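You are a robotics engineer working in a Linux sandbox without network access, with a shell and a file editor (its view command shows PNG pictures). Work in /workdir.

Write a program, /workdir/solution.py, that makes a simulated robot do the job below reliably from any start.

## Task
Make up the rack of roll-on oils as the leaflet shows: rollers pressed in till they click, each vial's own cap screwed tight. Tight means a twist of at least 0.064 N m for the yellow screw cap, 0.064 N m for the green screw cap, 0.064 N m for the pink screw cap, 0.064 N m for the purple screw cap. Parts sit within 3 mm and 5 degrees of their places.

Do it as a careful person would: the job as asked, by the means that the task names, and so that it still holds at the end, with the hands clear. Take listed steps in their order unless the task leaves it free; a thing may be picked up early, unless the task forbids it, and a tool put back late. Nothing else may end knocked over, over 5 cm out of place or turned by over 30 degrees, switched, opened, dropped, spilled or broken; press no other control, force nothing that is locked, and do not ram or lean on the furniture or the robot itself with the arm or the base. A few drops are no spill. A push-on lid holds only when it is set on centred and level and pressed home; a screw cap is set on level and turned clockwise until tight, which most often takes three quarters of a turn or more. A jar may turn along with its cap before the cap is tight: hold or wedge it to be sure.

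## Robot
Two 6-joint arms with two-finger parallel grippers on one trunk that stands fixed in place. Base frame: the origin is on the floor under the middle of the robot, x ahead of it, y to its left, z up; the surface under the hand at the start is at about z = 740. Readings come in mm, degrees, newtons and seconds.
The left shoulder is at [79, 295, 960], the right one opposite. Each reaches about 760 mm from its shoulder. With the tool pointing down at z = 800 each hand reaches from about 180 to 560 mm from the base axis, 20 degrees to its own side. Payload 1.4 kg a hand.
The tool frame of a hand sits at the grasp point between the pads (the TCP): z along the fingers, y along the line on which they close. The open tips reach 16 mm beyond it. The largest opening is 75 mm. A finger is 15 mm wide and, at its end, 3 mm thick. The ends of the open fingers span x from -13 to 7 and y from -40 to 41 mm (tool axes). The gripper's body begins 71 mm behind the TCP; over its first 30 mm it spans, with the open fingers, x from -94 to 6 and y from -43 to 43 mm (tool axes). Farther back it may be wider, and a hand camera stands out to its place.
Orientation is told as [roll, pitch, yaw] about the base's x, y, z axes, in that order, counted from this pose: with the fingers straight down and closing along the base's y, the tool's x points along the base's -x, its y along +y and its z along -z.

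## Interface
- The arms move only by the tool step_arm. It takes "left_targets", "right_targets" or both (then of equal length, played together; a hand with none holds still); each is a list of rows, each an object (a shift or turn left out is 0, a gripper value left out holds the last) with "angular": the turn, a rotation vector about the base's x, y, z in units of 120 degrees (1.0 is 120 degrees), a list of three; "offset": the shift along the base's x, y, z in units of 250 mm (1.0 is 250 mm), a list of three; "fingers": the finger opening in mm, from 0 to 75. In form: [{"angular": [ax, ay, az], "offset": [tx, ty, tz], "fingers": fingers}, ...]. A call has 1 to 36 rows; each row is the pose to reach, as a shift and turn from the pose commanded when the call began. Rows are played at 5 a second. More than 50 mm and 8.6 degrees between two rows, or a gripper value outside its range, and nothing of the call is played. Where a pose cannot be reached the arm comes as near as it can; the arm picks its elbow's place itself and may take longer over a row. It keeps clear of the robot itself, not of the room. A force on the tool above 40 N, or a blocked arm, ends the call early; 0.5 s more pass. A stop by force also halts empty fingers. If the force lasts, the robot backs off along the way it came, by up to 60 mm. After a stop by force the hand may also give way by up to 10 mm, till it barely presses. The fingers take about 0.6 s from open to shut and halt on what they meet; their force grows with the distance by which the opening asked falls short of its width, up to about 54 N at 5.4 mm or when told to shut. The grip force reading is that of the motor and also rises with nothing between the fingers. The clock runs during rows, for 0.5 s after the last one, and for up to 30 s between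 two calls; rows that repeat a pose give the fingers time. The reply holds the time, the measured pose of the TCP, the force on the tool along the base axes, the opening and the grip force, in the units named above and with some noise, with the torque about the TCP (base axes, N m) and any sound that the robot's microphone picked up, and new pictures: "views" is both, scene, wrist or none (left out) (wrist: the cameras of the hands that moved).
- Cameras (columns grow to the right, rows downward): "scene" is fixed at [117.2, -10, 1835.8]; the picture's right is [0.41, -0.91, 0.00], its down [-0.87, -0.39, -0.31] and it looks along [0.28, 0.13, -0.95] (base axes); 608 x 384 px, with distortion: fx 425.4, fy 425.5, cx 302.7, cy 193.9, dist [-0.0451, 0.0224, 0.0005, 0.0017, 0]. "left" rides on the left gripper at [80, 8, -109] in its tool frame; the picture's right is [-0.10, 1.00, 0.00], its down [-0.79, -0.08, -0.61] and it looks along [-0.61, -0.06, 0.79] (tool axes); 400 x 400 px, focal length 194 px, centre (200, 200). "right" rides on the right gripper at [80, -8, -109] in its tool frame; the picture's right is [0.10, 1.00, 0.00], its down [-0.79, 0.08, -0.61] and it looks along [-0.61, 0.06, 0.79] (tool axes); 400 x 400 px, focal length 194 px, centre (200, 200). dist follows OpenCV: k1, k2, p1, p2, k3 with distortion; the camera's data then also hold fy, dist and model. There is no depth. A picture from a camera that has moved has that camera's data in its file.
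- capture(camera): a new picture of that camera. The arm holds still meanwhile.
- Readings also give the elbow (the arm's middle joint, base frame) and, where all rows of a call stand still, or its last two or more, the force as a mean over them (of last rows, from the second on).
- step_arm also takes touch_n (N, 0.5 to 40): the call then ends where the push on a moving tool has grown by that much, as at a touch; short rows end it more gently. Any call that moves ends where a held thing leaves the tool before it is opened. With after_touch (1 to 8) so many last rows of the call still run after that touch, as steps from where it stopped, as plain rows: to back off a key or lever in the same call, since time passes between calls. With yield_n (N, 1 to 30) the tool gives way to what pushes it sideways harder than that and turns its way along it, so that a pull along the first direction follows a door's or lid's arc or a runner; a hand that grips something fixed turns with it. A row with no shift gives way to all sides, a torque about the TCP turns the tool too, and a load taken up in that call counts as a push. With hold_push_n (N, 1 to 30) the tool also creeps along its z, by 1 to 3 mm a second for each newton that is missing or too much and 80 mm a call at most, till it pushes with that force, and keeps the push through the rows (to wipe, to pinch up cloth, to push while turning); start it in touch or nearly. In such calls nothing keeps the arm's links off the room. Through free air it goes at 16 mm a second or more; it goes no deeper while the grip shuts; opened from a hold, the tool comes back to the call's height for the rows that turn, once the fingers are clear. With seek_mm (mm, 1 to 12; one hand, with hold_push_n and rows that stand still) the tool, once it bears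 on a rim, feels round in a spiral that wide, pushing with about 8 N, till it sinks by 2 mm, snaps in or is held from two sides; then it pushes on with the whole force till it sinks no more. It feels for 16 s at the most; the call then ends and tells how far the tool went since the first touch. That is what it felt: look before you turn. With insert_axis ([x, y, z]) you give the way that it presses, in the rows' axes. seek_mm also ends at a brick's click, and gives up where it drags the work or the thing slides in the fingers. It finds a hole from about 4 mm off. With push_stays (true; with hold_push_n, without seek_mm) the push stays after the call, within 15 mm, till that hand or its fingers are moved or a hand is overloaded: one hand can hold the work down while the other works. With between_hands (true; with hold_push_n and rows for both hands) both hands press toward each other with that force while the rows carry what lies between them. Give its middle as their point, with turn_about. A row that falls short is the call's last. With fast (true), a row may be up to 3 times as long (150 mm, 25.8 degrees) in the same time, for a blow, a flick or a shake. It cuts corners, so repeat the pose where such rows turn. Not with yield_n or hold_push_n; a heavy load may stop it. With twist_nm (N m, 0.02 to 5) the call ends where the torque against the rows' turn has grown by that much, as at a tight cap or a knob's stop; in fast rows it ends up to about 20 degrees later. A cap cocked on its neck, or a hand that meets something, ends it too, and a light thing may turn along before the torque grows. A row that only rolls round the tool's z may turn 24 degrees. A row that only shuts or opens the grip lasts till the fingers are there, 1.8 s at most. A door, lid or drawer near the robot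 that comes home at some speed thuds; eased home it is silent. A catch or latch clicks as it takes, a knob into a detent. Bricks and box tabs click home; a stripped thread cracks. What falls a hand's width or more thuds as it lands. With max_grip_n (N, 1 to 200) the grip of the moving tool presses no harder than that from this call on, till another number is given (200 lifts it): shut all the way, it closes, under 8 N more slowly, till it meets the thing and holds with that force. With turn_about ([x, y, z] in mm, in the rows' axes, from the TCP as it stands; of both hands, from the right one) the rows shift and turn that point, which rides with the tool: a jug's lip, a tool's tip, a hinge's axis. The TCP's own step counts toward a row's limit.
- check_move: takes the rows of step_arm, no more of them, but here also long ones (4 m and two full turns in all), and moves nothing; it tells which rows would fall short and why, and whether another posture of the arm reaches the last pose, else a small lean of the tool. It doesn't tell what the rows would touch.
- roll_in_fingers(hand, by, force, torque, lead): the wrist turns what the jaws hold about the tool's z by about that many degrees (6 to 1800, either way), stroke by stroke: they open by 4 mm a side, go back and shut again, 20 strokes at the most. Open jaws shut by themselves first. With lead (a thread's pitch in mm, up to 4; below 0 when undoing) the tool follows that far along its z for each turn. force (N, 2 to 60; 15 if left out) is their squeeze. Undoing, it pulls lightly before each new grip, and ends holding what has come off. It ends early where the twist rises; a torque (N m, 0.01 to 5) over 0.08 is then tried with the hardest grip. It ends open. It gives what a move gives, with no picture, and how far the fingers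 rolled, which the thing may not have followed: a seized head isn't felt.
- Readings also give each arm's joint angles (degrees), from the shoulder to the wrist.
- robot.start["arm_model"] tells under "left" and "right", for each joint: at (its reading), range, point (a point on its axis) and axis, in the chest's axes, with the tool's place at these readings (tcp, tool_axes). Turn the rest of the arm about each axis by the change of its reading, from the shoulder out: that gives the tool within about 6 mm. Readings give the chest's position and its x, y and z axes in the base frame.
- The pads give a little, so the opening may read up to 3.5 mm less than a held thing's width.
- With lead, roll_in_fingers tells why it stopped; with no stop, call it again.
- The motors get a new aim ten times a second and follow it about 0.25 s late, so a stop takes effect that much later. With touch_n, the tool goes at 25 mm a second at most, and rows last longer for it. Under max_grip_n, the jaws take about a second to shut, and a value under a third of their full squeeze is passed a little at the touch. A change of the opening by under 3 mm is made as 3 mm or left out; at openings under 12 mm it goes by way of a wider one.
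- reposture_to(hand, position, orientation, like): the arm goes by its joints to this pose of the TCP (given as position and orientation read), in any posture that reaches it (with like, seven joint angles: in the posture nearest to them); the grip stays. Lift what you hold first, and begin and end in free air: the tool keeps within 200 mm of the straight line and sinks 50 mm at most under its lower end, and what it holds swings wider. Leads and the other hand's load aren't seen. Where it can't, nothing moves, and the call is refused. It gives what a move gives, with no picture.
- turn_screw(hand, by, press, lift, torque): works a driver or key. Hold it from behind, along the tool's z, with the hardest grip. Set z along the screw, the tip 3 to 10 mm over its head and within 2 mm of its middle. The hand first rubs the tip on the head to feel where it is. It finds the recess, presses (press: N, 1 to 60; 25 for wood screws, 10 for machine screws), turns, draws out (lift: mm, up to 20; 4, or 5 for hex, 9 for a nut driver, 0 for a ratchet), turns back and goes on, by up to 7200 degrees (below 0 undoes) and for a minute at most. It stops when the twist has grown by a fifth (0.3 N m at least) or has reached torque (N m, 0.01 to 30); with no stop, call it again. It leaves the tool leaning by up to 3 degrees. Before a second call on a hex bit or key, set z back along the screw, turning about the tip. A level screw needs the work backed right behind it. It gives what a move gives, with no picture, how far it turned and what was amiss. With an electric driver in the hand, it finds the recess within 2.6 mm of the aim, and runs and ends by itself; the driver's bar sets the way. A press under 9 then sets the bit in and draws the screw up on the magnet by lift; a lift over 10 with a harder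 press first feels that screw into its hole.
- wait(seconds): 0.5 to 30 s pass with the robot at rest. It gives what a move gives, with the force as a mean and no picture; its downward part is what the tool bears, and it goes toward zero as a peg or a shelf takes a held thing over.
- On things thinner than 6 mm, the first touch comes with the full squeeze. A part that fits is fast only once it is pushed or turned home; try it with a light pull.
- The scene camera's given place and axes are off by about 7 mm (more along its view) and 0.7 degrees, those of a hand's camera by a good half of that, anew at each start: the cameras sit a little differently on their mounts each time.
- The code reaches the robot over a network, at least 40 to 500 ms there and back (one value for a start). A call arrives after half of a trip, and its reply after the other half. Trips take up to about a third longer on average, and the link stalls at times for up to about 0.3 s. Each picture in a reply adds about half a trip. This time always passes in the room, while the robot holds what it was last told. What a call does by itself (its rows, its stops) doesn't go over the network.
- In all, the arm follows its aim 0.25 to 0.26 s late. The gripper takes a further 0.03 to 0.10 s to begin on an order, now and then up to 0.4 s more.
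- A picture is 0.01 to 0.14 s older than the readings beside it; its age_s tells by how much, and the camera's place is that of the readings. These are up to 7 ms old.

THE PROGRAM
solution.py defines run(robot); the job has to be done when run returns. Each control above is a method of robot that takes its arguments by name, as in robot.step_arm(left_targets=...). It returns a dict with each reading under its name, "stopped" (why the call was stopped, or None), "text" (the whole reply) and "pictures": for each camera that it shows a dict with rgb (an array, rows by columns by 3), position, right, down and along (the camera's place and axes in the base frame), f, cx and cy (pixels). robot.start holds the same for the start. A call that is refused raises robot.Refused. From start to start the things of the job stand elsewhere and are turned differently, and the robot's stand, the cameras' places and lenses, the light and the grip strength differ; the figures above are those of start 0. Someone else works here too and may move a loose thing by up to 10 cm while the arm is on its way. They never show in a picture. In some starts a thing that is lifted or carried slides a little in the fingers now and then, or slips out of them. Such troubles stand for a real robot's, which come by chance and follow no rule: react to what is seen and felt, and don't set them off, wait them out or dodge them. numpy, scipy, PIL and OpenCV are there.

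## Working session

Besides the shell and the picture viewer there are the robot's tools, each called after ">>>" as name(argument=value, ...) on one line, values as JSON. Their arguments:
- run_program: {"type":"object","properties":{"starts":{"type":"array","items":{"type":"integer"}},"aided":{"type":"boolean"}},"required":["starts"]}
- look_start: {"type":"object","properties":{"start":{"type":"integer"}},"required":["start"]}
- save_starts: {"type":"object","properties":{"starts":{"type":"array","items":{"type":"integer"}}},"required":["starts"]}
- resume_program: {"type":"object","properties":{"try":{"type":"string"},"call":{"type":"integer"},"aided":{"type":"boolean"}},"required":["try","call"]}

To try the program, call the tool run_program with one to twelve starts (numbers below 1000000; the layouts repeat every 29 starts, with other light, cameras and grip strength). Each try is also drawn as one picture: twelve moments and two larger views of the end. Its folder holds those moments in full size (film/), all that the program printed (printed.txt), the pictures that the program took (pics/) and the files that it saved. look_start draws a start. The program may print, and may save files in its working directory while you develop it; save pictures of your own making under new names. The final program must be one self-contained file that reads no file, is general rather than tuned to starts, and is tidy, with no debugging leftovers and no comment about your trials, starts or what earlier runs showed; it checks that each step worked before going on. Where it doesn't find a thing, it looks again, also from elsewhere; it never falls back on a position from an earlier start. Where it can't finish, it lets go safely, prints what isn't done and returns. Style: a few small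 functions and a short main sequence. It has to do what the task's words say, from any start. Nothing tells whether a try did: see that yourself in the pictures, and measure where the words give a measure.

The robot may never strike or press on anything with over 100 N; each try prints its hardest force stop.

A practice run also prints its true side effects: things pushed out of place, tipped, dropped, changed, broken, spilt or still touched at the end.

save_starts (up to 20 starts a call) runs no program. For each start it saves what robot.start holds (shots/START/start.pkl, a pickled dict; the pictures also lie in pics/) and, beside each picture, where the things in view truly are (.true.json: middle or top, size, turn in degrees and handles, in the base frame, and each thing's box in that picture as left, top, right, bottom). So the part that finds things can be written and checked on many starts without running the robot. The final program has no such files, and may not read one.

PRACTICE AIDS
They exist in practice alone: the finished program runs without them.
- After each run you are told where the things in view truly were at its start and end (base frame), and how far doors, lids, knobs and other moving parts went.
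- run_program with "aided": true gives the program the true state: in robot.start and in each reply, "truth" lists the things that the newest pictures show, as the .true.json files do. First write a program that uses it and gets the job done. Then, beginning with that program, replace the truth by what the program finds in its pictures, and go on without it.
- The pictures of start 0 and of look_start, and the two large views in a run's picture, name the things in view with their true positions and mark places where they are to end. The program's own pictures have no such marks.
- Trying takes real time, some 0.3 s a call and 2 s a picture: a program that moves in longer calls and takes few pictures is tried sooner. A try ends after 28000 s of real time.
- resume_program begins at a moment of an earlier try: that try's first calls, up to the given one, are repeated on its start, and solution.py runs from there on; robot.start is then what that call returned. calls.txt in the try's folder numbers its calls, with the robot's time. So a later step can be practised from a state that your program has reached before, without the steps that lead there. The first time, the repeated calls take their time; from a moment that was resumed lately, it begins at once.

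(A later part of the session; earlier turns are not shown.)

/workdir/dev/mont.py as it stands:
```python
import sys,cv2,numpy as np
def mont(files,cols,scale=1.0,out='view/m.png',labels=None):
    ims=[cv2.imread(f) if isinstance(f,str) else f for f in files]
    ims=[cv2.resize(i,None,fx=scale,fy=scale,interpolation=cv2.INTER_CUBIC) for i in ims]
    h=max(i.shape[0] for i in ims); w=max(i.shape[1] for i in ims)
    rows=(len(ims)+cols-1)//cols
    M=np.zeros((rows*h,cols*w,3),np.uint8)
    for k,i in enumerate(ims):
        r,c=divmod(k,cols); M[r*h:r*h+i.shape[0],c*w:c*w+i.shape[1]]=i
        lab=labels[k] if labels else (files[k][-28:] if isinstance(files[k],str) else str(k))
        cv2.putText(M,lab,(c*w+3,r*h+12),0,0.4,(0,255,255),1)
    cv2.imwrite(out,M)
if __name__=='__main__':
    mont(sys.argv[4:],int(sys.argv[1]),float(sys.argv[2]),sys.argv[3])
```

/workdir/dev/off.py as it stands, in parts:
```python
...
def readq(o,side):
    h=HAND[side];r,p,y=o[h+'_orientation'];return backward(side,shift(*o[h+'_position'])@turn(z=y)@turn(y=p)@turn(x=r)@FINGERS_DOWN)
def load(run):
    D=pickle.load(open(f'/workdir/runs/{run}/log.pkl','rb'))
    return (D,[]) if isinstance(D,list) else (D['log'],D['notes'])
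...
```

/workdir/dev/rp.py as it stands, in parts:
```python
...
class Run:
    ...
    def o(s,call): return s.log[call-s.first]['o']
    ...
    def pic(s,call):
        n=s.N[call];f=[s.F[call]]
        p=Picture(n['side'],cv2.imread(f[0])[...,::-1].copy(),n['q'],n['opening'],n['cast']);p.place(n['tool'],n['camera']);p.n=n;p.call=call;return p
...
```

```bash
cd /workdir/dev; cat src/80_steps.py; cat trace.py devhooks.py build.py rp.py
```

```text
# ---------------------------------------------------------------- the steps of the leaflet

SEAT_Z = {'vial': FLOOR_Z, 'roller': 821.0, 'cap': 822.5}
THREAD_TURN, THREAD_PITCH = 540, 3.0
TRIES = 7


def seat_of(kind, colour):
    return shift(SLOT_X[colour], 0, SEAT_Z[kind])


def in_rack(room, colour, kind=None):
    """The parts that sit over a colour's dot."""
    return tuple(part for part in room.parts if part.seat is not None and kind in (None, part.kind)
                 and abs(part.seat[0, 3] - SLOT_X[colour]) < 10)


def choose(room, kind, colour):
    """The loose part for a colour's place; of the rollers, the one nearest to the robot."""
    found = [part for part in room.loose(kind) if part.pose is not None and part.colour in (colour, 'white')]
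    if not found:
        raise Trouble(f'no {kind} for the {colour} place is in sight')
    return min(found, key=lambda part: part.middle[0])


def corner_first(plate, corner):
    """The plate's poses on its way in: one corner dips into the base and finds its walls, then the rest follows."""
    x, y = corner
    tilt = about((x * BOXES['plate'][0], y * BOXES['plate'][1], 0), turn(x=-8 * y) @ turn(y=1.3 * x))
    return np.array([plate @ shift(over * x, over * y, z) @ (tilt if tilted else np.eye(4)) for over, z, tilted in
                     ((-4.5, 14, True), (-4.5, 2, True), (4, 2, True), (4, -1, False), (1.5, -3, False))])


def seat_plate(bench):
    calibration, seat = bench.calibration, shift(z=LEDGE_Z)
    arm = bench.fetch(Part('plate', 'plate', calibration.box('plate') @ shift(z=BOARD_Z)), seat, ('base',))
    hold, corners = bench.load.hold, [(1, 1), (-1, 1), (1, -1), (-1, -1)]
    for count in range(4):
        tool = bench.hover(seat, ('base',), 22)
        ways = [corner_first(tool @ hold, corner) @ inverse(hold) for corner in corners]
        costs = np.array([tool_costs(bench.room, arm.side, way, arm.opening, ('base',)).max() for way in ways])
        way = ways[np.argsort(costs)[count % max(np.isfinite(costs).sum(), 1)]]
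        arm.ease(way[0])
        arm.play(shaken(arm.through(way[1:], 1.5, 1.5)))
        if arm.tool[2, 3] - tool[2, 3] < 3.3:
            calibration.plate_seated = True
            return bench.release()
        arm.slide(shift(z=25) @ arm.tool, 4)
    raise Trouble('the plate does not drop into the base')


def rack_vial(bench, colour):
    vial, seat = choose(bench.room, 'vial', colour), seat_of('vial', colour)
    arm = bench.fetch(vial, seat, ('base',))
    tool = bench.lower_in(bench.hover(seat, ('base',), 35), 35, 18, 6)
    if arm.ease(shift(z=-1) @ tool, 3) > 6:
        raise Trouble(f'the {vial.name} does not reach the floor of the base')
    bench.release(seat)
    bench.look(arm, 'base')


def press_home(arm, roller, tool):
    """Presses on the roller in the fingers, ever harder, till it clicks."""
    point, arm.heard = carry(inverse(tool), roller.pose[:3, 3]), ''
    for force in (8, 15, 21, 26):
        clicked = roller.fast
        try:
            arm.press(shift(z=-1) @ tool, force, point)
        finally:
            roller.fast = 'snap' in arm.heard or 'click' in arm.heard
        if clicked:
            break
    arm.press(tool, 1, point, 6)


def fit_roller(bench, colour):
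    seat, vial = seat_of('roller', colour), in_rack(bench.room, colour, 'vial')
    if not in_rack(bench.room, colour, 'roller'):
        roller = choose(bench.room, 'roller', colour)
        arm = bench.fetch(roller, seat, vial)
        tool = bench.lower_in(bench.hover(seat, vial, 12), 12, 0, 6.3)
        roller.pose = tool @ bench.load.hold
        press_home(arm, roller, tool)
        if not roller.fast and arm.tool[2, 3] - tool[2, 3] > 5:
            raise Trouble(f'the roller does not go into the {colour} vial')
        bench.release(seat)
        bench.look(arm, 'base')
    roller, = in_rack(bench.room, colour, 'roller')
    if not roller.fast:
        arm, sweep = bench.take_hold(roller, 26, vial)
        arm.ease(shift(z=3.5) @ sweep[0], 2)
        arm.grip(0, 35, 6)
        press_home(arm, roller, shift(z=1) @ sweep[0])
        bench.withdraw(arm, WIDTH['roller'] + SPARE['roller'])
    if not roller.fast:
        raise Trouble(f'the roller does not click into the {colour} vial')


def stroke(arm, cap, sweep, force):
    """Grips the cap, bears down so that the vial stays put, and turns. Tells by how much the tool trailed its aim."""
    point, lags = carry(inverse(sweep[0]), cap.pose[:3, 3]), []
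    arm.grip(0, 50, 6)
    if abs(arm.opening - WIDTH['cap'] + 1) > 3.5:
        raise Trouble(f'the fingers did not close on the {cap.name}')
    arm.press(sweep[0], force, point, 6)
    tools = [shift(z=-THREAD_PITCH * k * SWEEP_STEP / 360) @ tool for k, tool in enumerate(sweep)]
    for part in np.array_split(tools[1:], 3):
        arm.play(shaken([bearing_down(arm.calibration, arm.side, tool, force, point) for tool in part], 0.3, 2))
        lags.append(turn_between(part[-1], arm.tool)[2])
    arm.press(tools[-1], 0, point, 6)
    arm.grip(WIDTH['cap'] + SPARE['cap'])
    return np.array(lags)


def screw_cap(bench, colour):
    seat, below = seat_of('cap', colour), in_rack(bench.room, colour)
    if not in_rack(bench.room, colour, 'cap'):
        cap = choose(bench.room, 'cap', colour)
        bench.fetch(cap, seat, below)
        bench.lower_in(bench.hover(seat, below, 25), 25, -1.5, 4.7)
        bench.release(seat)
    cap, = in_rack(bench.room, colour, 'cap')
    arm, sweep = bench.take_hold(cap, 28, below)
    angle, turned = SWEEP_STEP * (len(sweep) - 1), 0
    while turned < THREAD_TURN + 150:
        sunk = shift(z=-THREAD_PITCH * min(turned, THREAD_TURN) / 360) @ sweep
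        if turned:
            arm.play(arm.through(sunk[::-1], 20, 7))
            arm.ease(sunk[0])
        turned += angle
        stroke(arm, cap, sunk, 28 if turned > THREAD_TURN else 17)
    cap.fast = True
    bench.withdraw(arm, WIDTH['cap'] + SPARE['cap'])
    bench.look(arm, 'base')


def persist(bench, step, *details):
    """Does a step; after trouble it lets go, looks the table over and tries again. Tells whether it is done."""
    for bench.failures in range(TRIES):
        try:
            if bench.unsure:
                bench.let_go()
                bench.survey()
            bench.unsure = False
            step(bench, *details)
            return True
        except (Trouble, bench.refused) as trouble:
            print(f'Trouble: {trouble}.')
            bench.unsure = True
    return False


def run(robot):
    bench = Bench(robot)
    colours = COLOURS if persist(bench, seat_plate) else ()
    undone = [] if colours else ['the plate is not in the base, and the rack is empty']
    for step, lack in ((rack_vial, 'is not in the rack'), (fit_roller, 'has no roller clicked in'), (screw_cap, 'is not capped tight')):
        done = [colour for colour in colours if persist(bench, step, colour)]
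        undone += [f'the {colour} vial {lack}' for colour in colours if colour not in done]
        colours = done
    if bench.unsure:
        bench.let_go()
    for arm in bench.arms.values():
        bench.park(arm)
    print('Not done: ' + '; '.join(undone) + '.' if undone else 'The rack is made up.')
def wrap(owner,name):
    def deco(after):
        old=owner[name] if isinstance(owner,dict) else getattr(owner,name)
        def new(*a,**k): return after(old,*a,**k)
        new.__name__=name
        owner.__setitem__(name,new) if isinstance(owner,dict) else setattr(owner,name,new)
    return deco
G=globals();KEY={'roller':'roller insert','plate':'plate','vial':'vial','cap':'cap'}
def tilt_of(pose): return round(np.degrees(np.arccos(np.clip(pose[2,2],-1,1))))
def true_near(b,kind,at):
    T=truth_of(SPY.truth,KEY.get(kind,kind))
    if not T or getattr(b,'W',None) is None: return None,None
    t=min(T,key=lambda t:np.linalg.norm(carry(b.W,t['centre'])-at));return t,carry(b.W,t['centre'])
def versus(b,part):
    t,c=true_near(b,part.kind,part.middle)
    return f"{part.name} {part.middle.round()} T{tilt_of(part.pose)}"+('' if t is None else f" | true T{t['tilt']} err {part.middle-c}"+('' if t['name'].startswith(part.colour) or part.kind in('roller','plate') else ' '+t['name']))
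@wrap(Arm,'picture')
def _(f,arm):
    p=f(arm);p.call=SPY.n;p.truth=SPY.truth;SPY.note('pic',side=arm.side,q=arm.q,opening=arm.opening,cast=p.cast,tool=p.tool,camera=p.camera);return p
@wrap(Bench,'look')
def _(f,b,arm,box=None):
    p=f(b,arm,box);L=b.load
    SPY.notes[-1].update(tool=p.tool,camera=p.camera,boxes={k:b.calibration.box(k) for k in b.calibration.boxes},parts=[(q.kind,q.colour,q.pose,q.seat) for q in b.room.parts],load=L and (L.part.kind,L.part.colour,L.hold),W=getattr(b,'W',None),leaflet=b.room.leaflet,support=p.support)
    if box=='base':
        t,c=true_near(b,'bamboo',np.zeros(3));say('  look base',p.support['base'],'' if t is None else f"err {b.calibration.box('base')[:2,3]-c[:2]}")
        if not L:
            for q in b.room.parts:
                if q.seat is not None and q is getattr(b,'last',None): v,a=agreement(q,q.pose[None],[p],1);say('  seated',versus(b,q),f'q {v[0]/(a[0]+30):.2f} a {a[0]:.0f}',(100*band_colours(q,[p])).round() if q.kind=='vial' else '')
    return p
@wrap(Bench,'tour')
def _(f,b,ch):
    P=f(b,ch);b.seen={t['name']+str(t['centre']):t for p in P for t in p.truth};return P
@wrap(Bench,'survey')
def _(f,b):
    f(b);SPY.truth=list(b.seen.values());T=truth_of(SPY.truth,'board')
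    if T and getattr(b,'W',None) is None:
        B=b.calibration.box('board');W=B@inverse(shift(*T[0]['centre'][:2])@turn(z=T[0]['yaw']+(180 if B[1,0]>0 else 0)));b.W=W
        pairs=[(q.middle[:2],true_near(b,q.kind,q.middle)[0]['centre'][:2]) for q in b.room.parts if q.pose is not None and np.linalg.norm(true_near(b,q.kind,q.middle)[1]-q.middle)<6]
        A,Bq=np.array(pairs,float).transpose(1,0,2);a,c=A-A.mean(0),Bq-Bq.mean(0);ang=np.degrees(np.arctan2((c[:,0]*a[:,1]-c[:,1]*a[:,0]).sum(),(a*c).sum()));b.W=shift(*A.mean(0))@turn(z=ang)@shift(*-Bq.mean(0))
    say('SURVEY',{k:b.calibration.state[b.calibration.index[k]].round().tolist() for k in b.calibration.boxes})
    for q in b.room.loose():
        t,c=(None,None) if q.pose is None else true_near(b,q.kind,q.middle)
        if q.pose is None: say('  missing',q.name)
        elif t is not None and (np.linalg.norm(c-q.middle)>3 or abs(t['tilt']-tilt_of(q.pose))>8 or q.kind!='roller' and not t['name'].startswith(q.colour)): say('  odd',versus(b,q))
@wrap(G,'next_move')
def _(f,room,part,goal,but,n):
    side,g,pl=f(room,part,goal,but,n);say('plan',part.name,HAND[side],'lean',g.lean,'cost',g.cost,'loose'*g.loose,'-> goal' if pl is goal else f'-> {pl[:3,3].round()} T{tilt_of(pl)}');return side,g,pl
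@wrap(G,'fit_at_rest')
def _(f,*a):
    R=f(*a);G['LASTFIT']=' '.join(f'T{tilt_of(p)}:{q:.2f}' for q,p in R[:3]);return R
@wrap(Bench,'locate')
def _(f,b,part,P):
    try: f(b,part,P)
    finally: say('  locate',versus(b,part),P[-1].support['plate'] if part.kind=='plate' else LASTFIT)
@wrap(Arm,'ease')
def _(f,arm,pose,*a,**k):
    r=f(arm,pose,*a,**k);say('    ease',pose[:3,3],'off',arm.tool[:3,3]-pose[:3,3],turn_between(pose,arm.tool));return r
def held(b):
    L=b.load;q=replace(L.part,pose=L.arm.tool@L.hold);t,c=true_near(b,q.kind,q.middle)
    return '' if t is None else f"true-est in tool {(c-q.middle)@L.arm.tool[:3,:3]} T{t['tilt']}/{tilt_of(q.pose)}"
@wrap(Bench,'pick')
def _(f,b,arm,part,*a):
    try: f(b,arm,part,*a)
    finally: say('  pick opening',arm.opening,*([held(b),'sight',b.load.first_sight] if b.load else []))
    SPY.notes[-1].update(load=(part.kind,part.colour,b.load.hold),W=getattr(b,'W',None))
@wrap(Bench,'check_load')
def _(f,b,p):
    say('  load',b.load.arm.opening,held(b),'sight',in_fingers(b.load.part,b.load.hold,p));f(b,p)
@wrap(Bench,'hover')
def _(f,b,seat,*a):
    tool=f(b,seat,*a);L=b.load;now=L.arm.tool@L.hold;mid=carry(now,UP*LENGTH[L.part.kind]/2);t,c=true_near(b,L.part.kind,mid);goal=(tool@L.hold)[:3,3]
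    if t is not None:
        if L.part.kind in('roller','cap'): u,d=true_near(b,'vial',goal)
        else:
            u,d=true_near(b,'bamboo',goal)
            if u is not None: d=d+goal-b.calibration.box('base')[:3,3]
        if u is not None: say('  AIM ERROR',L.part.kind,((c-mid)-(d-goal))[:2],'z',round((c-mid)[2],1),'target',(d-goal)[:2])
    return tool
@wrap(Bench,'release')
def _(f,b,seat=None):
    b.last=b.load.part;say('  release',b.load.part.name,(b.load.arm.tool@b.load.hold)[:3,3]);f(b,seat)
@wrap(Arm,'press')
def _(f,arm,pose,force,*a):
    f(arm,pose,force,*a)
    if force>1: say('    press',force,'off',arm.tool[:3,3]-pose[:3,3],'F',np.array(arm.reply[arm.name+'_ft_force']))
@wrap(G,'stroke')
def _(f,arm,cap,sweep,force):
    n=len(SPY.log);r=f(arm,cap,sweep,force);E=[e['o'] for e in SPY.log[n:]]
    say('  stroke',arm.name,'lean',tilt_of(sweep[0]@FINGERS_DOWN),6*len(sweep)-6,force,'lag',r.round(2).tolist(),'T',[o[arm.name+'_wrist_torque'][2] for o in E[2:-2]],'F',[o[arm.name+'_ft_force'][2] for o in E[2:-2]],'o',E[1][arm.name+'_grip_width']);return r
@wrap(G,'persist')
def _(f,b,step,*d):
    if getattr(b,'done',None) is None: b.done=[]
    if (step.__name__,d) in b.done: return True
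    say('STEP',step.__name__,*d);checkpoint(step.__name__+''.join(d),b)
    def logged(*a):
        try: step(*a)
        except Exception as e: say('TROUBLE',repr(e));raise
    r=f(b,logged,*d);SPY.save();b.done.append((step.__name__,d))
    if len(b.done)>=STOP_AFTER: raise SystemExit
    return r
RESUME=None;STOP_AFTER=99
@wrap(G,'run')
def _(f,robot):
    G['SPY']=Spy(robot)
    if RESUME: b=restore(RESUME);G['Bench']=lambda r:b
    try: f(SPY)
    except SystemExit: pass
    except Exception: traceback.print_exc()
    finally: SPY.save();print('calls',SPY.n,'t',round(SPY.t),'cpu',round(time.process_time()),'MB',resource.getrusage(0).ru_maxrss//1024)
import pickle, time, traceback, io, os, resource
np.set_printoptions(precision=1, suppress=True, linewidth=200)
class Spy:
    def __init__(s, robot):
        s.r = robot; s.start = robot.start; s.Refused = robot.Refused; s.log = [dict(name='start', args={}, o=s.slim(robot.start))]; s.notes=[]; s.truth=[]; s.t=0; s.first=0
    def slim(s,o): return {k:v for k,v in o.items() if k not in('pictures','text','arm_model')}
    def __getattr__(s, name):
        if name.startswith('__'): raise AttributeError(name)
        def call(**k):
            o = getattr(s.r, name)(**k); s.log.append(dict(name=name, args={a:b for a,b in k.items() if 'targets' not in a}, o=s.slim(o)))
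            if name=='capture': s.truth=o.get('truth') or []
            s.t=o.get('time_s',s.t)
            if o.get('heard') or o.get('stopped'): say('   !!',o.get('heard'),o.get('stopped'))
            return o
        return call
    @property
    def n(s): return s.first+len(s.log)-1
    def note(s, tag, **k): s.notes.append(dict(tag=tag, call=s.n, **k))
    def save(s): pickle.dump(dict(log=s.log, notes=s.notes, first=s.first), open('log.pkl', 'wb'))
SPY=None
def say(*a):
    with open('trace.txt','a') as f: print(f'{SPY.n:4d} {SPY.t:5.0f}',*a,file=f)
def truth_of(things,name): return [t for t in things if name in t['name']]
def checkpoint(name,obj):
    class Q(pickle.Pickler):
        def persistent_id(s,o):
            if o is SPY: return 'robot'
            if o is SPY.Refused: return 'refused'
            if isinstance(o,type) and globals().get(o.__name__) is o: return 'class '+o.__name__
    for a in obj.arms.values(): a.reply={k:v for k,v in a.reply.items() if k!='pictures'}
    with open(f'cp_{SPY.n}_{name}.pkl','wb') as f: Q(f).dump(obj)
def restore(path):
    class U(pickle.Unpickler):
        def persistent_load(s,k): return SPY if k=='robot' else SPY.Refused if k=='refused' else globals()[k[6:]]
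    SPY.first=int(os.path.basename(path).split('_')[1])
    return U(open(path,'rb')).load()
import sys,glob,os
src=''.join(open(f).read() for f in sorted(glob.glob('/workdir/dev/src/[0-9]*.py')))
open('/workdir/dev/lib.py','w').write(src)
if len(sys.argv)>1:
    extra='' if sys.argv[1]=='final' else ''.join('\n\n'+open('/workdir/dev/'+f).read() for f in ['devhooks.py']+sys.argv[1:])
    head='' if sys.argv[1]=='final' else "import os\nos.environ['OMP_NUM_THREADS']=os.environ['OPENBLAS_NUM_THREADS']='1'\n"
    open('/workdir/solution.py','w').write(head+src.rstrip()+'\n'+extra)
from off import *
import glob
class Run:
    def __init__(s,name):
        s.dir=glob.glob(f'/workdir/runs/{name}*')[0];D=pickle.load(open(s.dir+'/log.pkl','rb'));s.log,s.first=D['log'],D['first'];s.N={n['call']:n for n in D['notes']}
        F=sorted(glob.glob(s.dir+'/pics/*.png'),key=lambda f:int(os.path.basename(f).split('_')[0]));F=[f for f in F if not os.path.basename(f).startswith('000')];s.F=dict(zip(sorted(s.N)[::-1],F[::-1]))
    def o(s,call): return s.log[call-s.first]['o']
    def truth(s,call): return s.o(call).get('truth') or []
    def pic(s,call):
        n=s.N[call];f=[s.F[call]]
        p=Picture(n['side'],cv2.imread(f[0])[...,::-1].copy(),n['q'],n['opening'],n['cast']);p.place(n['tool'],n['camera']);p.n=n;p.call=call;return p
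    def room(s,call):
        n=s.N[call];c=Calibration()
        for k,B in n['boxes'].items(): c.set_box(k,(*B[:2,3],np.degrees(np.arctan2(B[1,0],B[0,0]))))
        c.plate_seated='plate' not in n['boxes'];r=Room(c);r.leaflet=n['leaflet'];r.parts=[Part(*p) for p in n['parts']];return r
def sheet(ims,cols,out='../view/a.png'):
    while len(ims)%cols: ims.append(ims[0]*0)
    cv2.imwrite(out,np.vstack([np.hstack(ims[k:k+cols]) for k in range(0,len(ims),cols)]))
def label(im,t): im=np.ascontiguousarray(im);cv2.putText(im,t,(3,14),0,.45,(0,255,255),1,cv2.LINE_AA);return im
if __name__=='__main__':
    ims=[];layers=sys.argv[1].split(',')
    for a in sys.argv[2:]:
        if '_' in a: R=Run(a);continue
        p=R.pic(int(a));ims.append(label(p.rgb[...,::-1],f'{a} {p.cast.round(2)}'))
        if layers!=['-']: ims.append((np.dstack([p.layers[k] for k in (layers*3)[:3]])*255).astype('u1'))
    sheet(ims,4)
```

```bash
cd /workdir/dev; cat off.py; python3 build.py; head -90 ../runs/021_start0/trace.txt | cut -c1-190
```

```text
import os;os.environ['OMP_NUM_THREADS']=os.environ['OPENBLAS_NUM_THREADS']='1'
from lib import *
import pickle,time,lib,sys
from mont import mont
np.set_printoptions(precision=2,suppress=True,linewidth=170)
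def readq(o,side):
    h=HAND[side];r,p,y=o[h+'_orientation'];return backward(side,shift(*o[h+'_position'])@turn(z=y)@turn(y=p)@turn(x=r)@FINGERS_DOWN)
def load(run):
    D=pickle.load(open(f'/workdir/runs/{run}/log.pkl','rb'))
    return (D,[]) if isinstance(D,list) else (D['log'],D['notes'])
def pictures(L):
    pics=[];cast={1:None,-1:None};last=None
    for i,e in enumerate(L):
        if 'left_position' in e['o']: last=e['o']
        for side,h in HAND.items():
            if h in e['o'].get('pictures',{}):
                pics.append(Picture(side,e['o']['pictures'][h]['rgb'],readq(last,side),last[h+'_grip_width'],cast[side]));cast[side]=pics[-1].cast;pics[-1].call=i
    return pics
def truth(L):
    d={}
    for e in L:
        for t in e['o'].get('truth',[]):d.setdefault((t['name'],tuple(np.round(np.array(t['centre'])/8))),t)
    return list(d.values())
def big(p,s): return cv2.resize(p.rgb[...,::-1].astype(np.uint8),None,fx=s,fy=s,interpolation=cv2.INTER_CUBIC)
def dots(im,uv,s,col=(255,0,255),r=12):
    for u in uv.reshape(-1,2):
        if np.abs(u).max()<1000:cv2.circle(im,tuple(np.round(((u+.5)*s-.5)*16).astype(int)),r,col,-1,cv2.LINE_AA,4)
def survey(n):
    D=pickle.load(open('/workdir/dev/survey.pkl','rb'))[n];L,N=load(f'012_start{n}');P=pictures(L)[2:]
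    c=Calibration();c.state,c.covariance,c.last_q=D['state'];c.boxes=set(BOXES)
    for p,(t,cam) in zip(P,D['cams']):p.place(t,cam)
    room=Room(c);room.leaflet=D['leaf'];room.parts=[]
    T=[dict(t,kind=k,colour=t['name'].split()[0] if k!='roller' else 'white',mid=carry(D['W'],t['centre']),yaw=t['yaw']+np.degrees(np.arctan2(D['W'][1,0],D['W'][0,0]))) for t in D['T'] for k,key in (('vial','vial'),('cap','cap'),('roller','roller insert')) if key in t['name']]
    return c,room,P,T
STARTS=(58,61,62,64,65,66,69,74,75,78,82,85)
def cropat(p,pt,mm=45,size=130):
    uv=project(p.camera,pt);d=(pt-p.camera[:3,3])@p.camera[:3,2];s=size/(2*mm*FOCAL/d)
    M=np.array([[s,0,size/2-s*uv[0]],[0,s,size/2-s*uv[1]]]);return cv2.warpAffine(p.rgb[...,::-1].astype(np.uint8),M,(size,size),flags=cv2.INTER_CUBIC),M
def nearest(P,pt,n):
    ok=[p for p in P if sample(p.free,project(p.camera,pt[None]))[0]>.99 and (np.abs(project(p.camera,pt)-200)<188).all()]
    return sorted(ok,key=lambda p:np.linalg.norm(p.camera[:3,3]-pt))[:n]
def outline(im,M,p,kind,pose,col=(255,0,255)):
    for look,r0,z0,r1,z1 in SURFACES[kind]:
        for r,z in ((r0,z0),(r1,z1)):
            if r>0:
                uv=project(p.camera,carry(pose,ring(24)*r+UP*z))@M[:,:2].T+M[:,2];cv2.polylines(im,[np.round(uv*16).astype('i4')],True,col,1,cv2.LINE_AA,4)
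    return im
def layerim(p,L,M,size): return cv2.cvtColor(cv2.warpAffine((L*255).clip(0,255).astype('u1'),M,(size,size),flags=cv2.INTER_CUBIC),cv2.COLOR_GRAY2BGR)
   2     3 STEP seat_plate
  35    54 SURVEY {'plate': [553.0, 183.0, 89.0], 'block': [564.0, -56.0, 89.0], 'base': [452.0, 174.0, 269.0], 'board': [512.0, 174.0, -91.0]}
  35    54 plan plate left lean 15 cost 0  -> goal
  38    82   locate plate [553. 183. 756.] T0 | true T0 err [ 0.  -0.5  0. ] [0. 7.]
  38    82 TROUBLE Trouble('the plate is no longer where it was')
  72   136 SURVEY {'plate': [553.0, 183.0, 89.0], 'block': [564.0, -56.0, 89.0], 'base': [453.0, 175.0, 269.0], 'board': [513.0, 174.0, -91.0]}
  72   136 plan plate left lean 15 cost 0  -> goal
  75   164   locate plate [553. 183. 756.] T0 | true T0 err [ 0.6 -0.7  0. ] [0. 5.]
  75   164 TROUBLE Trouble('the plate is no longer where it was')
  99   206 SURVEY {'plate': [554.0, 184.0, 89.0], 'block': [564.0, -55.0, 89.0], 'base': [453.0, 175.0, 269.0], 'board': [513.0, 174.0, -91.0]}
  99   206   odd roller [ 658. -173.  749.] T135 | true T90 err [ 0.4 -0.6  1.2]
  99   206 plan plate left lean 15 cost 0  -> goal
 102   230   locate plate [554. 184. 756.] T0 | true T0 err [1. 0. 0.] [0. 7.]
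 102   230 TROUBLE Trouble('the plate is no longer where it was')
 126   271 SURVEY {'plate': [553.0, 184.0, 89.0], 'block': [564.0, -56.0, 89.0], 'base': [453.0, 175.0, 269.0], 'board': [513.0, 174.0, -91.0]}
 126   271   odd roller [ 657. -174.  749.] T135 | true T90 err [-0.4 -1.4  1.2]
 126   271 plan plate left lean 20 cost 0  -> goal
 129   296   locate plate [553. 183. 756.] T0 | true T0 err [ 0.9 -0.5  0. ] [82. 30.]
 131   298   locate plate [554. 183. 756.] T0 | true T0 err [ 1.3 -1.1 -0. ] [82. 30.]
 133   303     ease [549.5 182.7 772. ] off [-0.3  0.4  1.2] [ 0.1  0.1 -0. ]
 136   308   pick opening 24.5 true-est in tool [1.5 1.5 0.4] T1/1 sight [0. 0.]
 138   310   look base [71. 34.] err [ 0.5 -1.1]
 140   311   look base [71. 25.] err [ 0.5 -1.1]
 140   311   load 24.5 true-est in tool [ 0.1  0.9 -0. ] T1/1 sight [0. 0.]
 140   311   AIM ERROR plate [ 0.4 -0.2] z -0.0 target [-0.5  1.1]
 141   314     ease [447.7 170.4 815.2] off [-1.   0.  -1.5] [ 0.   0.3 -0.1]
 142   322   release plate [453.5 174.9 770.7]
 144   326 STEP rack_vial yellow
 144   326 plan yellow vial left lean 10 cost 0  -> goal
 146   329   locate yellow vial [460. 338. 786.] T0 | true T0 err [0.8 0.1 0. ] T0:0.58 T90:0.04 T90:-0.16
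 148   331   locate yellow vial [460. 338. 786.] T0 | true T0 err [ 0.6 -0.3  0. ] T0:0.61 T90:0.13 T90:-0.51
 150   336     ease [458.2 337.8 802.7] off [-0.5 -0.3  0.9] [0.  0.2 0.1]
 153   341   pick opening 27.9 true-est in tool [ 0.4 -0.9  0.4] T1/1 sight [-0.2  0. ]
 155   344   look base [79. 37.] err [ 1.2 -0. ]
 157   345   look base [78. 33.] err [1.2 0.6]
 157   345   load 27.9 true-est in tool [ 0.5 -0.5  0.1] T1/0 sight [-0.2  0.8]
 157   345   AIM ERROR vial [0.6 0.2] z -0.2 target [-1.2 -0.6]
 158   348     ease [453.3 260.2 845.3] off [-1.1  0.1 -1.6] [ 0.1  0.6 -0. ]
 159   352     ease [453.3 260.2 828.3] off [-1.2 -1.1 -1.2] [0.1 0.4 0. ]
 160   356     ease [453.3 260.2 809.3] off [-0.9 -0.   0.9] [0.1 0.1 0. ]
 160   356   release yellow vial [454.  260.  754.9]
 163   360   look base [79. 34.] err [1.  0.1]
 163   360   seated yellow vial [455. 259. 792.] T0 | true T0 err [ 1.  -0.9 -0. ] q 0.36 a 1269 [68.  0.  0.  0.]
 163   360 STEP rack_vial green
 163   360 plan green vial left lean 10 cost 0  -> goal
 165   364   locate green vial [449. 506. 786.] T0 | true T0 err [0.3 0.1 0. ] T0:0.46 T90:0.03 T90:-0.31
 167   366   locate green vial [450. 505. 786.] T0 | true T0 err [ 0.5 -0.1  0. ] T0:0.57 T90:0.11 T90:-0.46
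 169   371     ease [448.2 504.6 802.7] off [-0.4 -0.6  0.1] [ 0.   0.2 -0.1]
 172   376   pick opening 27.5 true-est in tool [ 0.5 -1.  -0.6] T1/1 sight [-0.4  0.8]
 174   380   look base [72. 38.] err [ 1.1 -0.3]
 176   381   look base [72. 36.] err [ 1.1 -0. ]
 176   381   load 27.5 true-est in tool [0.4 0.3 0.1] T0/0 sight [-0.4  1.5]
 176   381   AIM ERROR vial [0.8 0.3] z -0.2 target [-1.1  0. ]
 177   384     ease [452.2 203.8 845.3] off [-2.4  0.4 -2.1] [ 0.2  0.2 -0. ]
 178   389     ease [452.2 203.8 828.3] off [-1.1  0.3 -2. ] [ 0.2  0.4 -0. ]
 179   392     ease [452.2 203.8 809.3] off [-1.7 -0.2  0.3] [-0.1  0.1 -0.1]
 179   392   release green vial [452.2 203.  754.3]
 182   396   look base [73. 35.] err [ 1.1 -0.6]
 182   396   seated green vial [454. 203. 792.] T0 | true T0 err [ 1.1 -1.6  0. ] q 0.43 a 1305 [ 0. 85.  0.  0.]
 182   396 STEP rack_vial pink
 182   396 plan pink vial left lean 20 cost 0  -> goal
 184   400   locate pink vial [572. 416. 786.] T0 | true T0 err [0.3 0.6 0. ] T90:-0.95 T0:-0.96 T90:-0.96
 184   400 TROUBLE Trouble('the pink vial is no longer where it was')
 189   409    !! None stopped in row 9 (left hand): the arm was blocked; the commanded pose is now the measured one
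 212   448 SURVEY {'block': [564.0, -56.0, 89.0], 'base': [453.0, 175.0, 269.0], 'board': [513.0, 174.0, -91.0]}
 212   448   odd roller [ 657. -174.  749.] T135 | true T90 err [-0.6 -1.6  1.2]
 212   448 plan pink vial left lean 20 cost 0  -> goal
 215   470   locate pink vial [572. 415. 786.] T0 | true T0 err [ 0.9 -0.6  0. ] T90:-0.30 T90:-0.39 T0:-0.57
 215   470 TROUBLE Trouble('the pink vial is no longer where it was')
 238   511 SURVEY {'block': [564.0, -56.0, 89.0], 'base': [453.0, 175.0, 269.0], 'board': [513.0, 174.0, -91.0]}
 238   511   odd roller [ 657. -174.  749.] T135 | true T90 err [-0.6 -2.   1.2]
 238   511 plan pink vial left lean 20 cost 0  -> goal
 241   532   locate pink vial [572. 415. 786.] T0 | true T0 err [ 0.7 -0.6  0. ] T90:-0.95 T0:-0.96 T90:-0.96
 241   532 TROUBLE Trouble('the pink vial is no longer where it was')
 242   534    !! None stopped in row 5 (left hand): the arm was blocked; the commanded pose is now the measured one
 246   542    !! None stopped in row 12 (left hand): the arm was blocked; the commanded pose is now the measured one
 247   544    !! None stopped in row 5 (left hand): the arm was blocked; the commanded pose is now the measured one
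 269   579 SURVEY {'block': [564.0, -56.0, 89.0], 'base': [453.0, 175.0, 269.0], 'board': [513.0, 174.0, -91.0]}
 269   579   odd roller [621.  16. 757.] T90 | true T0 err [ 2.5 -3.3 -2.6]
 269   579   odd roller [ 606. -590.  748.] T90 | true T90 err [ -51.2 -417.6    0.4]
 269   579 plan pink vial left lean 20 cost 1  -> goal
 272   596   locate pink vial [573. 414. 786.] T0 | true T0 err [ 1.3 -1.   0. ] T90:-0.95 T0:-0.96 T90:-0.96
 272   596 TROUBLE Trouble('the pink vial is no longer where it was')
 277   606    !! None stopped in row 9 (left hand): the arm was blocked; the commanded pose is now the measured one
 277   606 STEP rack_vial purple
 310   655 SURVEY {'block': [564.0, -56.0, 89.0], 'base': [453.0, 175.0, 269.0], 'board': [513.0, 174.0, -91.0]}
 310   655   odd roller [ 657. -173.  749.] T135 | true T90 err [-0.6 -0.8  1.2]
 310   655 plan purple vial left lean -45 cost 1  -> [320. 180. 740.] T0
 313   677   locate purple vial [358. 546. 754.] T90 | true T91 err [-1.   0.7  0.5] T90:0.60 T0:0.21 T90:0.04
 315   679   locate purple vial [357. 546. 754.] T90 | true T91 err [-1.3  0.9  0.5] T90:0.35 T0:-0.10 T90:-0.21
```

```bash
cd /workdir/dev; python3 rp.py plate,board,oil 021_start0 38 75 184 215
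```

```text
(no output)
```

View /workdir/view/a.png

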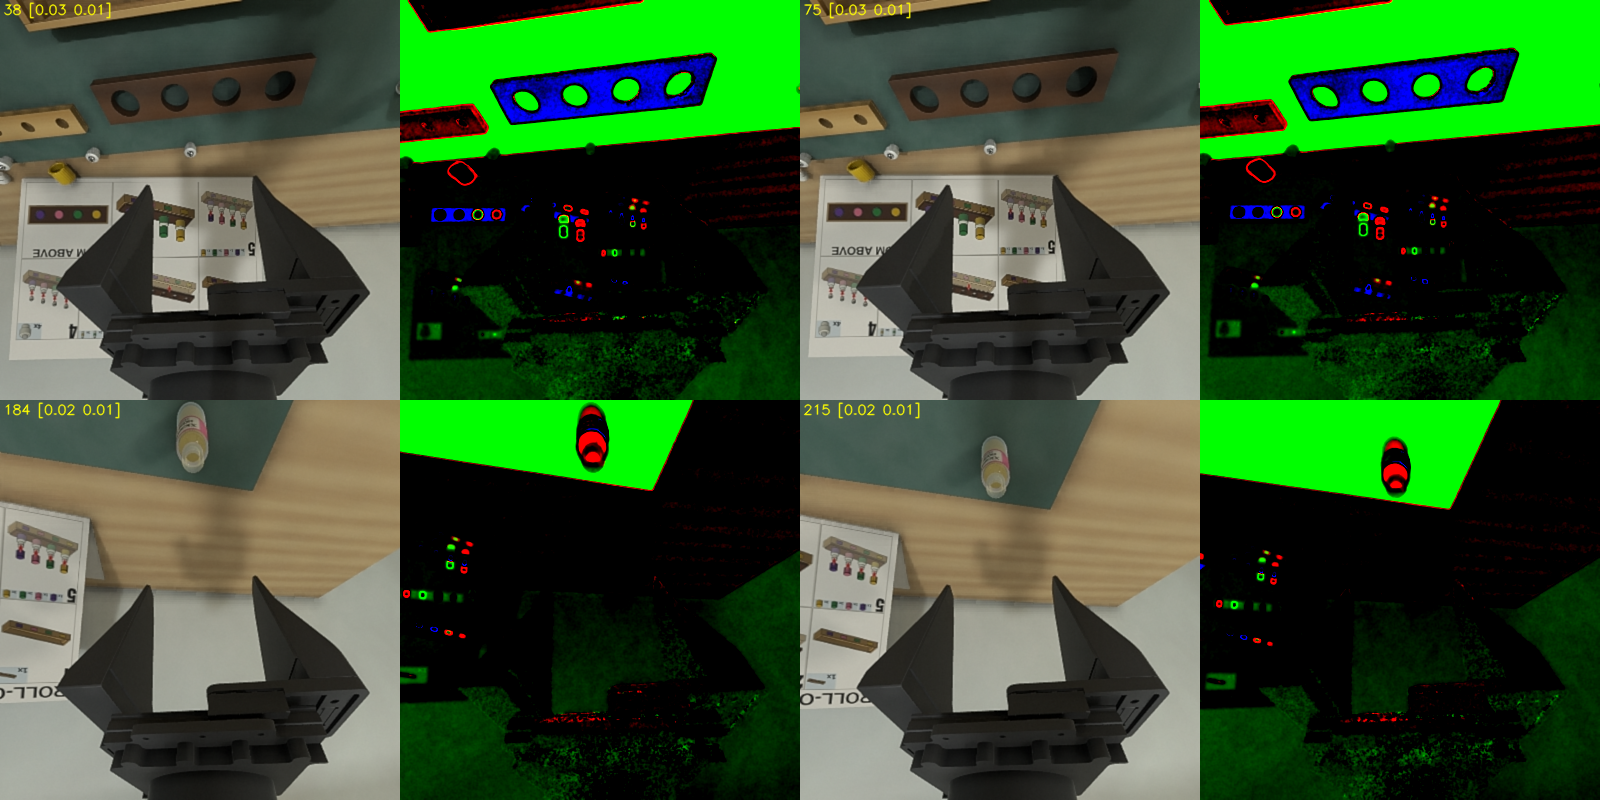

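```bash
cd /workdir/dev; cat > t36.py <<'E'
from rp import *
R=Run('021_start0')
for c in (35,36,37,39,40,41,42,73,74,127,128,130,183,185,186,187,188,189,190,214):
    e=R.log[c];o=e['o']
    if 'left_position' in o: print(c,e['name'],o['left_position'],o['left_orientation'],np.array(o['left_joint angles']),readq(o,1),o['left_ft_force'],o.get('stopped'))
E
python3 t36.py; python3 -c "
import pickle;d=pickle.load(open('/workdir/shots/0/start.pkl','rb'));m=d['arm_model']['left'];print(m)"
```

```text
36 step_arm [230.1, 502.0, 963.7] [0.4, 0.0, 50.1] [-49.7   7.9   0.   99.8  72.3  90.4   0.4] [-49.71   7.94  99.8   72.27  90.4    0.39] [0.0, -0.3, 0.4] None
37 step_arm [544.6, 193.0, 890.9] [2.0, -10.7, -0.7] [12.8 59.5  0.  34.8 75.6 94.2 11.9] [12.81 59.71 34.45 75.79 94.19 11.93] [3.5, -0.6, 2.9] None
39 step_arm [545.1, 193.0, 890.1] [2.0, -10.4, -0.7] [12.8 60.7  0.  32.8 76.8 94.2 11.9] [12.77 60.72 32.7  76.82 94.12 11.9 ] [0.7, -0.8, -0.9] None
40 step_arm [545.1, 193.0, 890.1] [2.0, -10.4, -0.7] [12.8 60.6  0.  32.8 76.8 94.2 11.9] [12.77 60.72 32.7  76.82 94.12 11.9 ] [1.9, 0.7, 0.6] None
41 reposture_to [545.0, 192.7, 889.7] [2.0, -10.4, -0.7] [12.8 60.8  0.  32.6 76.9 94.1 11.9] [12.81 60.65 32.92 76.67 94.13 11.94] [0.5, -0.3, 0.0] None
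42 step_arm [545.0, 192.8, 889.7] [2.0, -10.4, -0.7] [12.8 60.8  0.  32.6 76.9 94.1 11.9] [12.8  60.64 32.94 76.66 94.13 11.93] [0.8, 0.3, 0.4] None
73 step_arm [223.5, 487.0, 960.8] [2.5, 5.4, 50.7] [-47.8   9.6   0.   99.8  76.1  92.3   2.9] [-47.85   9.63  99.72  76.17  92.23   2.84] [-0.2, -0.3, -0.1] None
74 step_arm [544.6, 192.3, 886.1] [2.1, -10.1, -0.8] [12.9 60.8  0.  33.4 76.3 94.2 11.9] [12.88 60.91 33.25 76.39 94.16 11.92] [-4.8, 1.5, -1.4] None
127 step_arm [223.5, 484.5, 962.5] [2.3, 5.6, 50.8] [-47.7   9.4   0.   99.7  76.6  92.    3.1] [-47.67   9.37  99.68  76.66  91.99   3.12] [1.5, 0.5, -0.6] None
128 step_arm [542.3, 195.1, 879.9] [2.3, -14.7, -0.7] [13.  51.1  0.  53.2 61.9 95.4 12. ] [13.02 51.06 53.22 61.82 95.35 11.96] [-2.1, 0.7, 0.4] None
130 step_arm [545.6, 193.3, 814.5] [2.1, -15.6, -0.7] [13.1 53.5  0.  63.8 47.9 95.4 12. ] [13.14 53.46 63.89 47.84 95.37 12.02] [-0.1, -0.1, 0.9] None
183 step_arm [554.2, 415.7, 902.2] [2.2, -12.4, 15.3] [-12.5  63.8   0.   23.9  80.   92.8   2.7] [-12.5   63.9   23.72  80.1   92.8    2.74] [1.7, 0.7, 0.0] None
185 step_arm [556.5, 416.0, 907.1] [2.1, -13.6, 15.2] [-12.5  62.3   0.   25.8  78.4  92.7   2.7] [-12.49  62.26  25.84  78.41  92.74   2.64] [4.9, 1.0, 0.9] None
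186 reposture_to [556.4, 415.2, 907.2] [2.2, -13.7, 15.1] [-12.4  61.6   0.   27.2  77.6  92.8   2.7] [-12.37  61.63  27.06  77.72  92.84   2.66] [2.2, 0.5, -0.2] None
187 step_arm [555.0, 415.7, 905.3] [2.1, -13.4, 15.2] [-12.5  61.6   0.   27.6  77.6  92.8   2.7] [-12.49  61.22  28.3   77.2   92.72   2.64] [-3.3, -0.3, -1.8] None
188 reposture_to [555.0, 415.7, 905.4] [2.1, -13.4, 15.2] [-12.5  61.6   0.   27.6  77.6  92.8   2.7] [-12.49  61.24  28.23  77.24  92.72   2.64] [-3.4, -0.8, -1.3] None
189 step_arm [325.4, 438.6, 927.6] [-3.0, 20.3, -30.5] [-15.1  27.6   0.   88.7  80.3 102.2 -43.3] [-15.12  27.7   88.6   80.33 102.18 -43.29] [-3.1, -0.5, -1.2] stopped in row 9 (left hand): the arm was blocked; the commanded pose is now the measured one
190 step_arm [326.3, 439.1, 928.2] [-2.8, 20.1, -30.5] [-15.1  27.6   0.   88.5  80.2 102.2 -43.4] [-15.15  27.62  88.47  80.25 102.2  -43.39] [-2.0, -0.9, -2.2] None
214 step_arm [545.9, 413.1, 918.0] [2.0, -13.5, 15.4] [-12.5  56.6   0.   34.1  75.9  92.7   2.8] [-12.46  56.47  34.45  75.69  92.68   2.86] [5.9, 1.0, 1.6] None
{'at': [13.15, 8.72, 0.0, 97.19, 74.5, 89.5, 13.12], 'range': [[-148.0, 173.0], [-88.0, 118.0], [0.0, 0.0], [2.0, 175.0], [-88.0, 88.0], [2.0, 178.0], [-118.0, 118.0]], 'point': [[60.0, 300.0, -40.9], [79.5, 295.4, 0.0], [79.5, 295.4, 0.0], [118.5, 286.3, 260.9], [363.9, 229.0, 251.5], [401.9, 220.1, 177.2], [363.1, 228.9, 142.2]], 'axis': [[0.0, 0.0, -1.0], [0.2275, 0.9738, 0.0], [0.0, 0.0, 0.0], [0.2275, 0.9738, 0.0], [0.2275, 0.9738, 0.0], [0.9737, -0.2275, -0.0072], [0.009, 0.0068, 0.9999]], 'slides': [False, False, False, False, False, False, False], 'tcp': [317.9, 228.0, 11.6], 'tool_axes': [[-1.0, 0.0006, 0.009], [0.0005, 1.0, -0.0068], [-0.009, -0.0068, -0.9999]]}
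```

```bash
cd /workdir/dev; cat > t36.py <<'E'
from rp import *
import json
R=Run('021_start0')
for c in (38,75,129,131,146,184,215,241,272):
    f=R.F[c];j=json.load(open(f.replace('.png','.json')));p=R.pic(c)
    print(c,os.path.basename(f),np.array(j['position']),np.array(j['along']),'| model',p.camera[:3,3],p.camera[:3,2],R.log[c]['o'].get('time_s'),R.log[c-1]['o'].get('time_s'),j.get('age_s'))
print(R.log[184]['o'].keys())
print(R.log[183]['o'])
E
python3 t36.py; sed -n 181,191p ../runs/021_start0/calls.txt | cut -c1-300
```

```text
38 047_left.png [445.4 197.9 983.9] [ 0.75 -0.04 -0.66] | model [444.56 192.9  973.56] [ 0.8  -0.08 -0.6 ] None 82.0 0.053
75 092_left.png [447.8 198.3 983.2] [ 0.75 -0.04 -0.66] | model [444.98 192.39 969.11] [ 0.79 -0.08 -0.6 ] None 163.7 0.034
129 155_left.png [436.7 200.2 966.5] [ 0.79 -0.04 -0.61] | model [436.11 194.47 955.82] [ 0.84 -0.08 -0.54] None 295.7 0.036
131 157_left.png [438.8 198.9 899.5] [ 0.8  -0.04 -0.6 ] | model [439.88 193.1  889.17] [ 0.85 -0.08 -0.52] None 297.7 0.055
146 174_left.png [ 358.9  333.3 1018.6] [ 0.67  0.07 -0.74] | model [ 359.06  332.93 1005.56] [ 0.74  0.04 -0.67] None 328.8 0.052
184 216_left.png [455.7 393.4 987. ] [ 0.74  0.17 -0.65] | model [456.57 393.48 981.52] [ 0.81  0.15 -0.56] None 399.6 0.043
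215 250_left.png [ 446.9  389.4 1007.9] [ 0.77  0.18 -0.62] | model [446.82 390.73 995.69] [ 0.82  0.15 -0.55] None 469.6 0.051
241 278_left.png [456.4 393.1 984.5] [ 0.73  0.17 -0.66] | model [458.63 393.44 979.35] [ 0.81  0.15 -0.57] None 531.6 0.052
272 311_left.png [456.  392.6 985.2] [ 0.74  0.17 -0.65] | model [458.17 392.77 981.41] [ 0.82  0.15 -0.56] None 596.5 0.053
dict_keys(['stopped', 'taken', 'truth'])
{'stopped': None, 'time_s': 399.6, 'left_position': [554.2, 415.7, 902.2], 'left_orientation': [2.2, -12.4, 15.3], 'left_ft_force': [1.7, 0.7, 0.0], 'left_wrist_torque': [-0.02, 0.0, -0.03], 'left_grip_width': 74.5, 'left_grip_force': 0.1, 'left_joint angles': [-12.5, 63.8, 0.0, 23.9, 80.0, 92.8, 2.7], 'left_elbow': [311.0, 356.0, 1076.9], 'right_position': [232.2, -505.9, 960.0], 'right_orientation': [1.3, -2.2, -45.1], 'right_ft_force': [-0.2, -0.1, -0.8], 'right_wrist_torque': [0.0, -0.01, 0.01], 'right_grip_width': 75.1, 'right_grip_force': 0.0, 'right_joint angles': [-50.2, 7.0, 0.0, 101.4, 69.5, 88.5, -5.1], 'right_elbow': [92.9, -340.1, 1222.1], "left joints allow a turn about the tool's z of": [120.0, -110.0], 'chest position': [0.0, -0.0, 959.9], 'chest axes': [[1.0, 0.0, 0.0], [0.0, 1.0, 0.0], [0.0, 0.0, 1.0]], 'truth': [{'name': 'bamboo base', 'centre': [445.0, 180.0, 763.0], 'size': [238.0, 56.0, 28.0], 'yaw': -90.0, 'tilt': 0, 'foot_top_z': [749.0, 777.0]}, {'name': 'hole plate', 'centre': [445.0, 181.0, 778.0], 'size': [226.0, 46.0, 14.0], 'yaw': -90.0, 'tilt': 0, 'foot_top_z': [771.0, 785.0]}, {'name': 'yellow oil vial', 'centre': [445.0, 265.0, 792.0], 'size': [29.0, 29.0, 74.0], 'yaw': -11.0, 'tilt': 0, 'foot_top_z': [755.0, 829.0]}, {'name': 'green oil vial', 'centre': [445.0, 209.0, 792.0], 'size': [29.0, 29.0, 74.0], 'yaw': 134.0, 'tilt': 0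, 'foot_top_z': [755.0, 829.0]}, {'name': 'pink oil vial', 'centre': [560.0, 422.0, 786.0], 'size': [29.0, 29.0, 74.0], 'yaw': -50.0, 'tilt': 0, 'foot_top_z': [749.0, 823.0]}, {'name': 'purple oil vial', 'centre': [345.0, 548.0, 754.0], 'size': [29.0, 29.0, 74.0], 'yaw': -92.0, 'tilt': 91, 'foot_top_z': [734.0, 773.0]}, {'name': 'roller insert', 'centre': [614.0, 27.0, 760.0], 'size': [17.0, 17.0, 22.0], 'yaw': 141.0, 'tilt': 0, 'foot_top_z': [749.0, 771.0]}, {'name': 'yellow screw cap', 'centre': [652.0, -51.0, 753.0], 'size': [26.0, 26.0, 29.0], 'yaw': -89.0, 'tilt': 90, 'foot_top_z': [737.0, 768.0]}, {'name': 'roller insert', 'centre': [621.0, 168.0, 760.0], 'size': [17.0, 17.0, 22.0], 'yaw': -127.0, 'tilt': 0, 'foot_top_z': [749.0, 771.0]}, {'name': 'green screw cap', 'centre': [349.0, 7.0, 753.0], 'size': [26.0, 26.0, 29.0], 'yaw': 92.0, 'tilt': 89, 'foot_top_z': [739.0, 766.0]}, {'name': 'roller insert', 'centre': [614.0, -113.0, 760.0], 'size': [17.0, 17.0, 22.0], 'yaw': -22.0, 'tilt': 0, 'foot_top_z': [749.0, 771.0]}, {'name': 'pink screw cap', 'centre': [506.0, -123.0, 763.0], 'size': [26.0, 26.0, 29.0], 'yaw': 4.0, 'tilt': 0, 'foot_top_z': [749.0, 778.0]}, {'name': 'roller insert', 'centre': [656.0, -164.0, 748.0], 'size': [17.0, 17.0, 22.0], 'yaw': 71.0, 'tilt': 90, 'foot_top_z': [738.0, 758.0]}, {'name': 'purple screw cap', 'centre': [319.0, -41.0, 754.0], 'size': [26.0, 26.0, 29.0], 'yaw': 16.0, 'tilt': 0, 'foot_top_z': [740.0, 769.0]}, {'name': 'oil board', 'centre': [505.0, 180.0, 744.0], 'size': [680.0, 240.0, 9.0], 'yaw': -90.0, 'tilt': 0, 'foot_top_z': [740.0, 749.0]}, {'name': 'oil leaflet', 'centre': [783.0, 59.0, 873.0], 'size': [420.0, 193.0, 265.0], 'yaw': -97.0, 'tilt': 0, 'foot_top_z': [740.0, 1005.0]}]}
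181 396.4 s step_arm
182 396.6 s capture
183 399.6 s step_arm
184 399.8 s capture
185 401.9 s step_arm
186 402.9 s reposture_to
187 404.6 s step_arm
188 405.6 s reposture_to
189 408.6 s step_arm
190 410.4 s step_arm
191 411.4 s reposture_to
```

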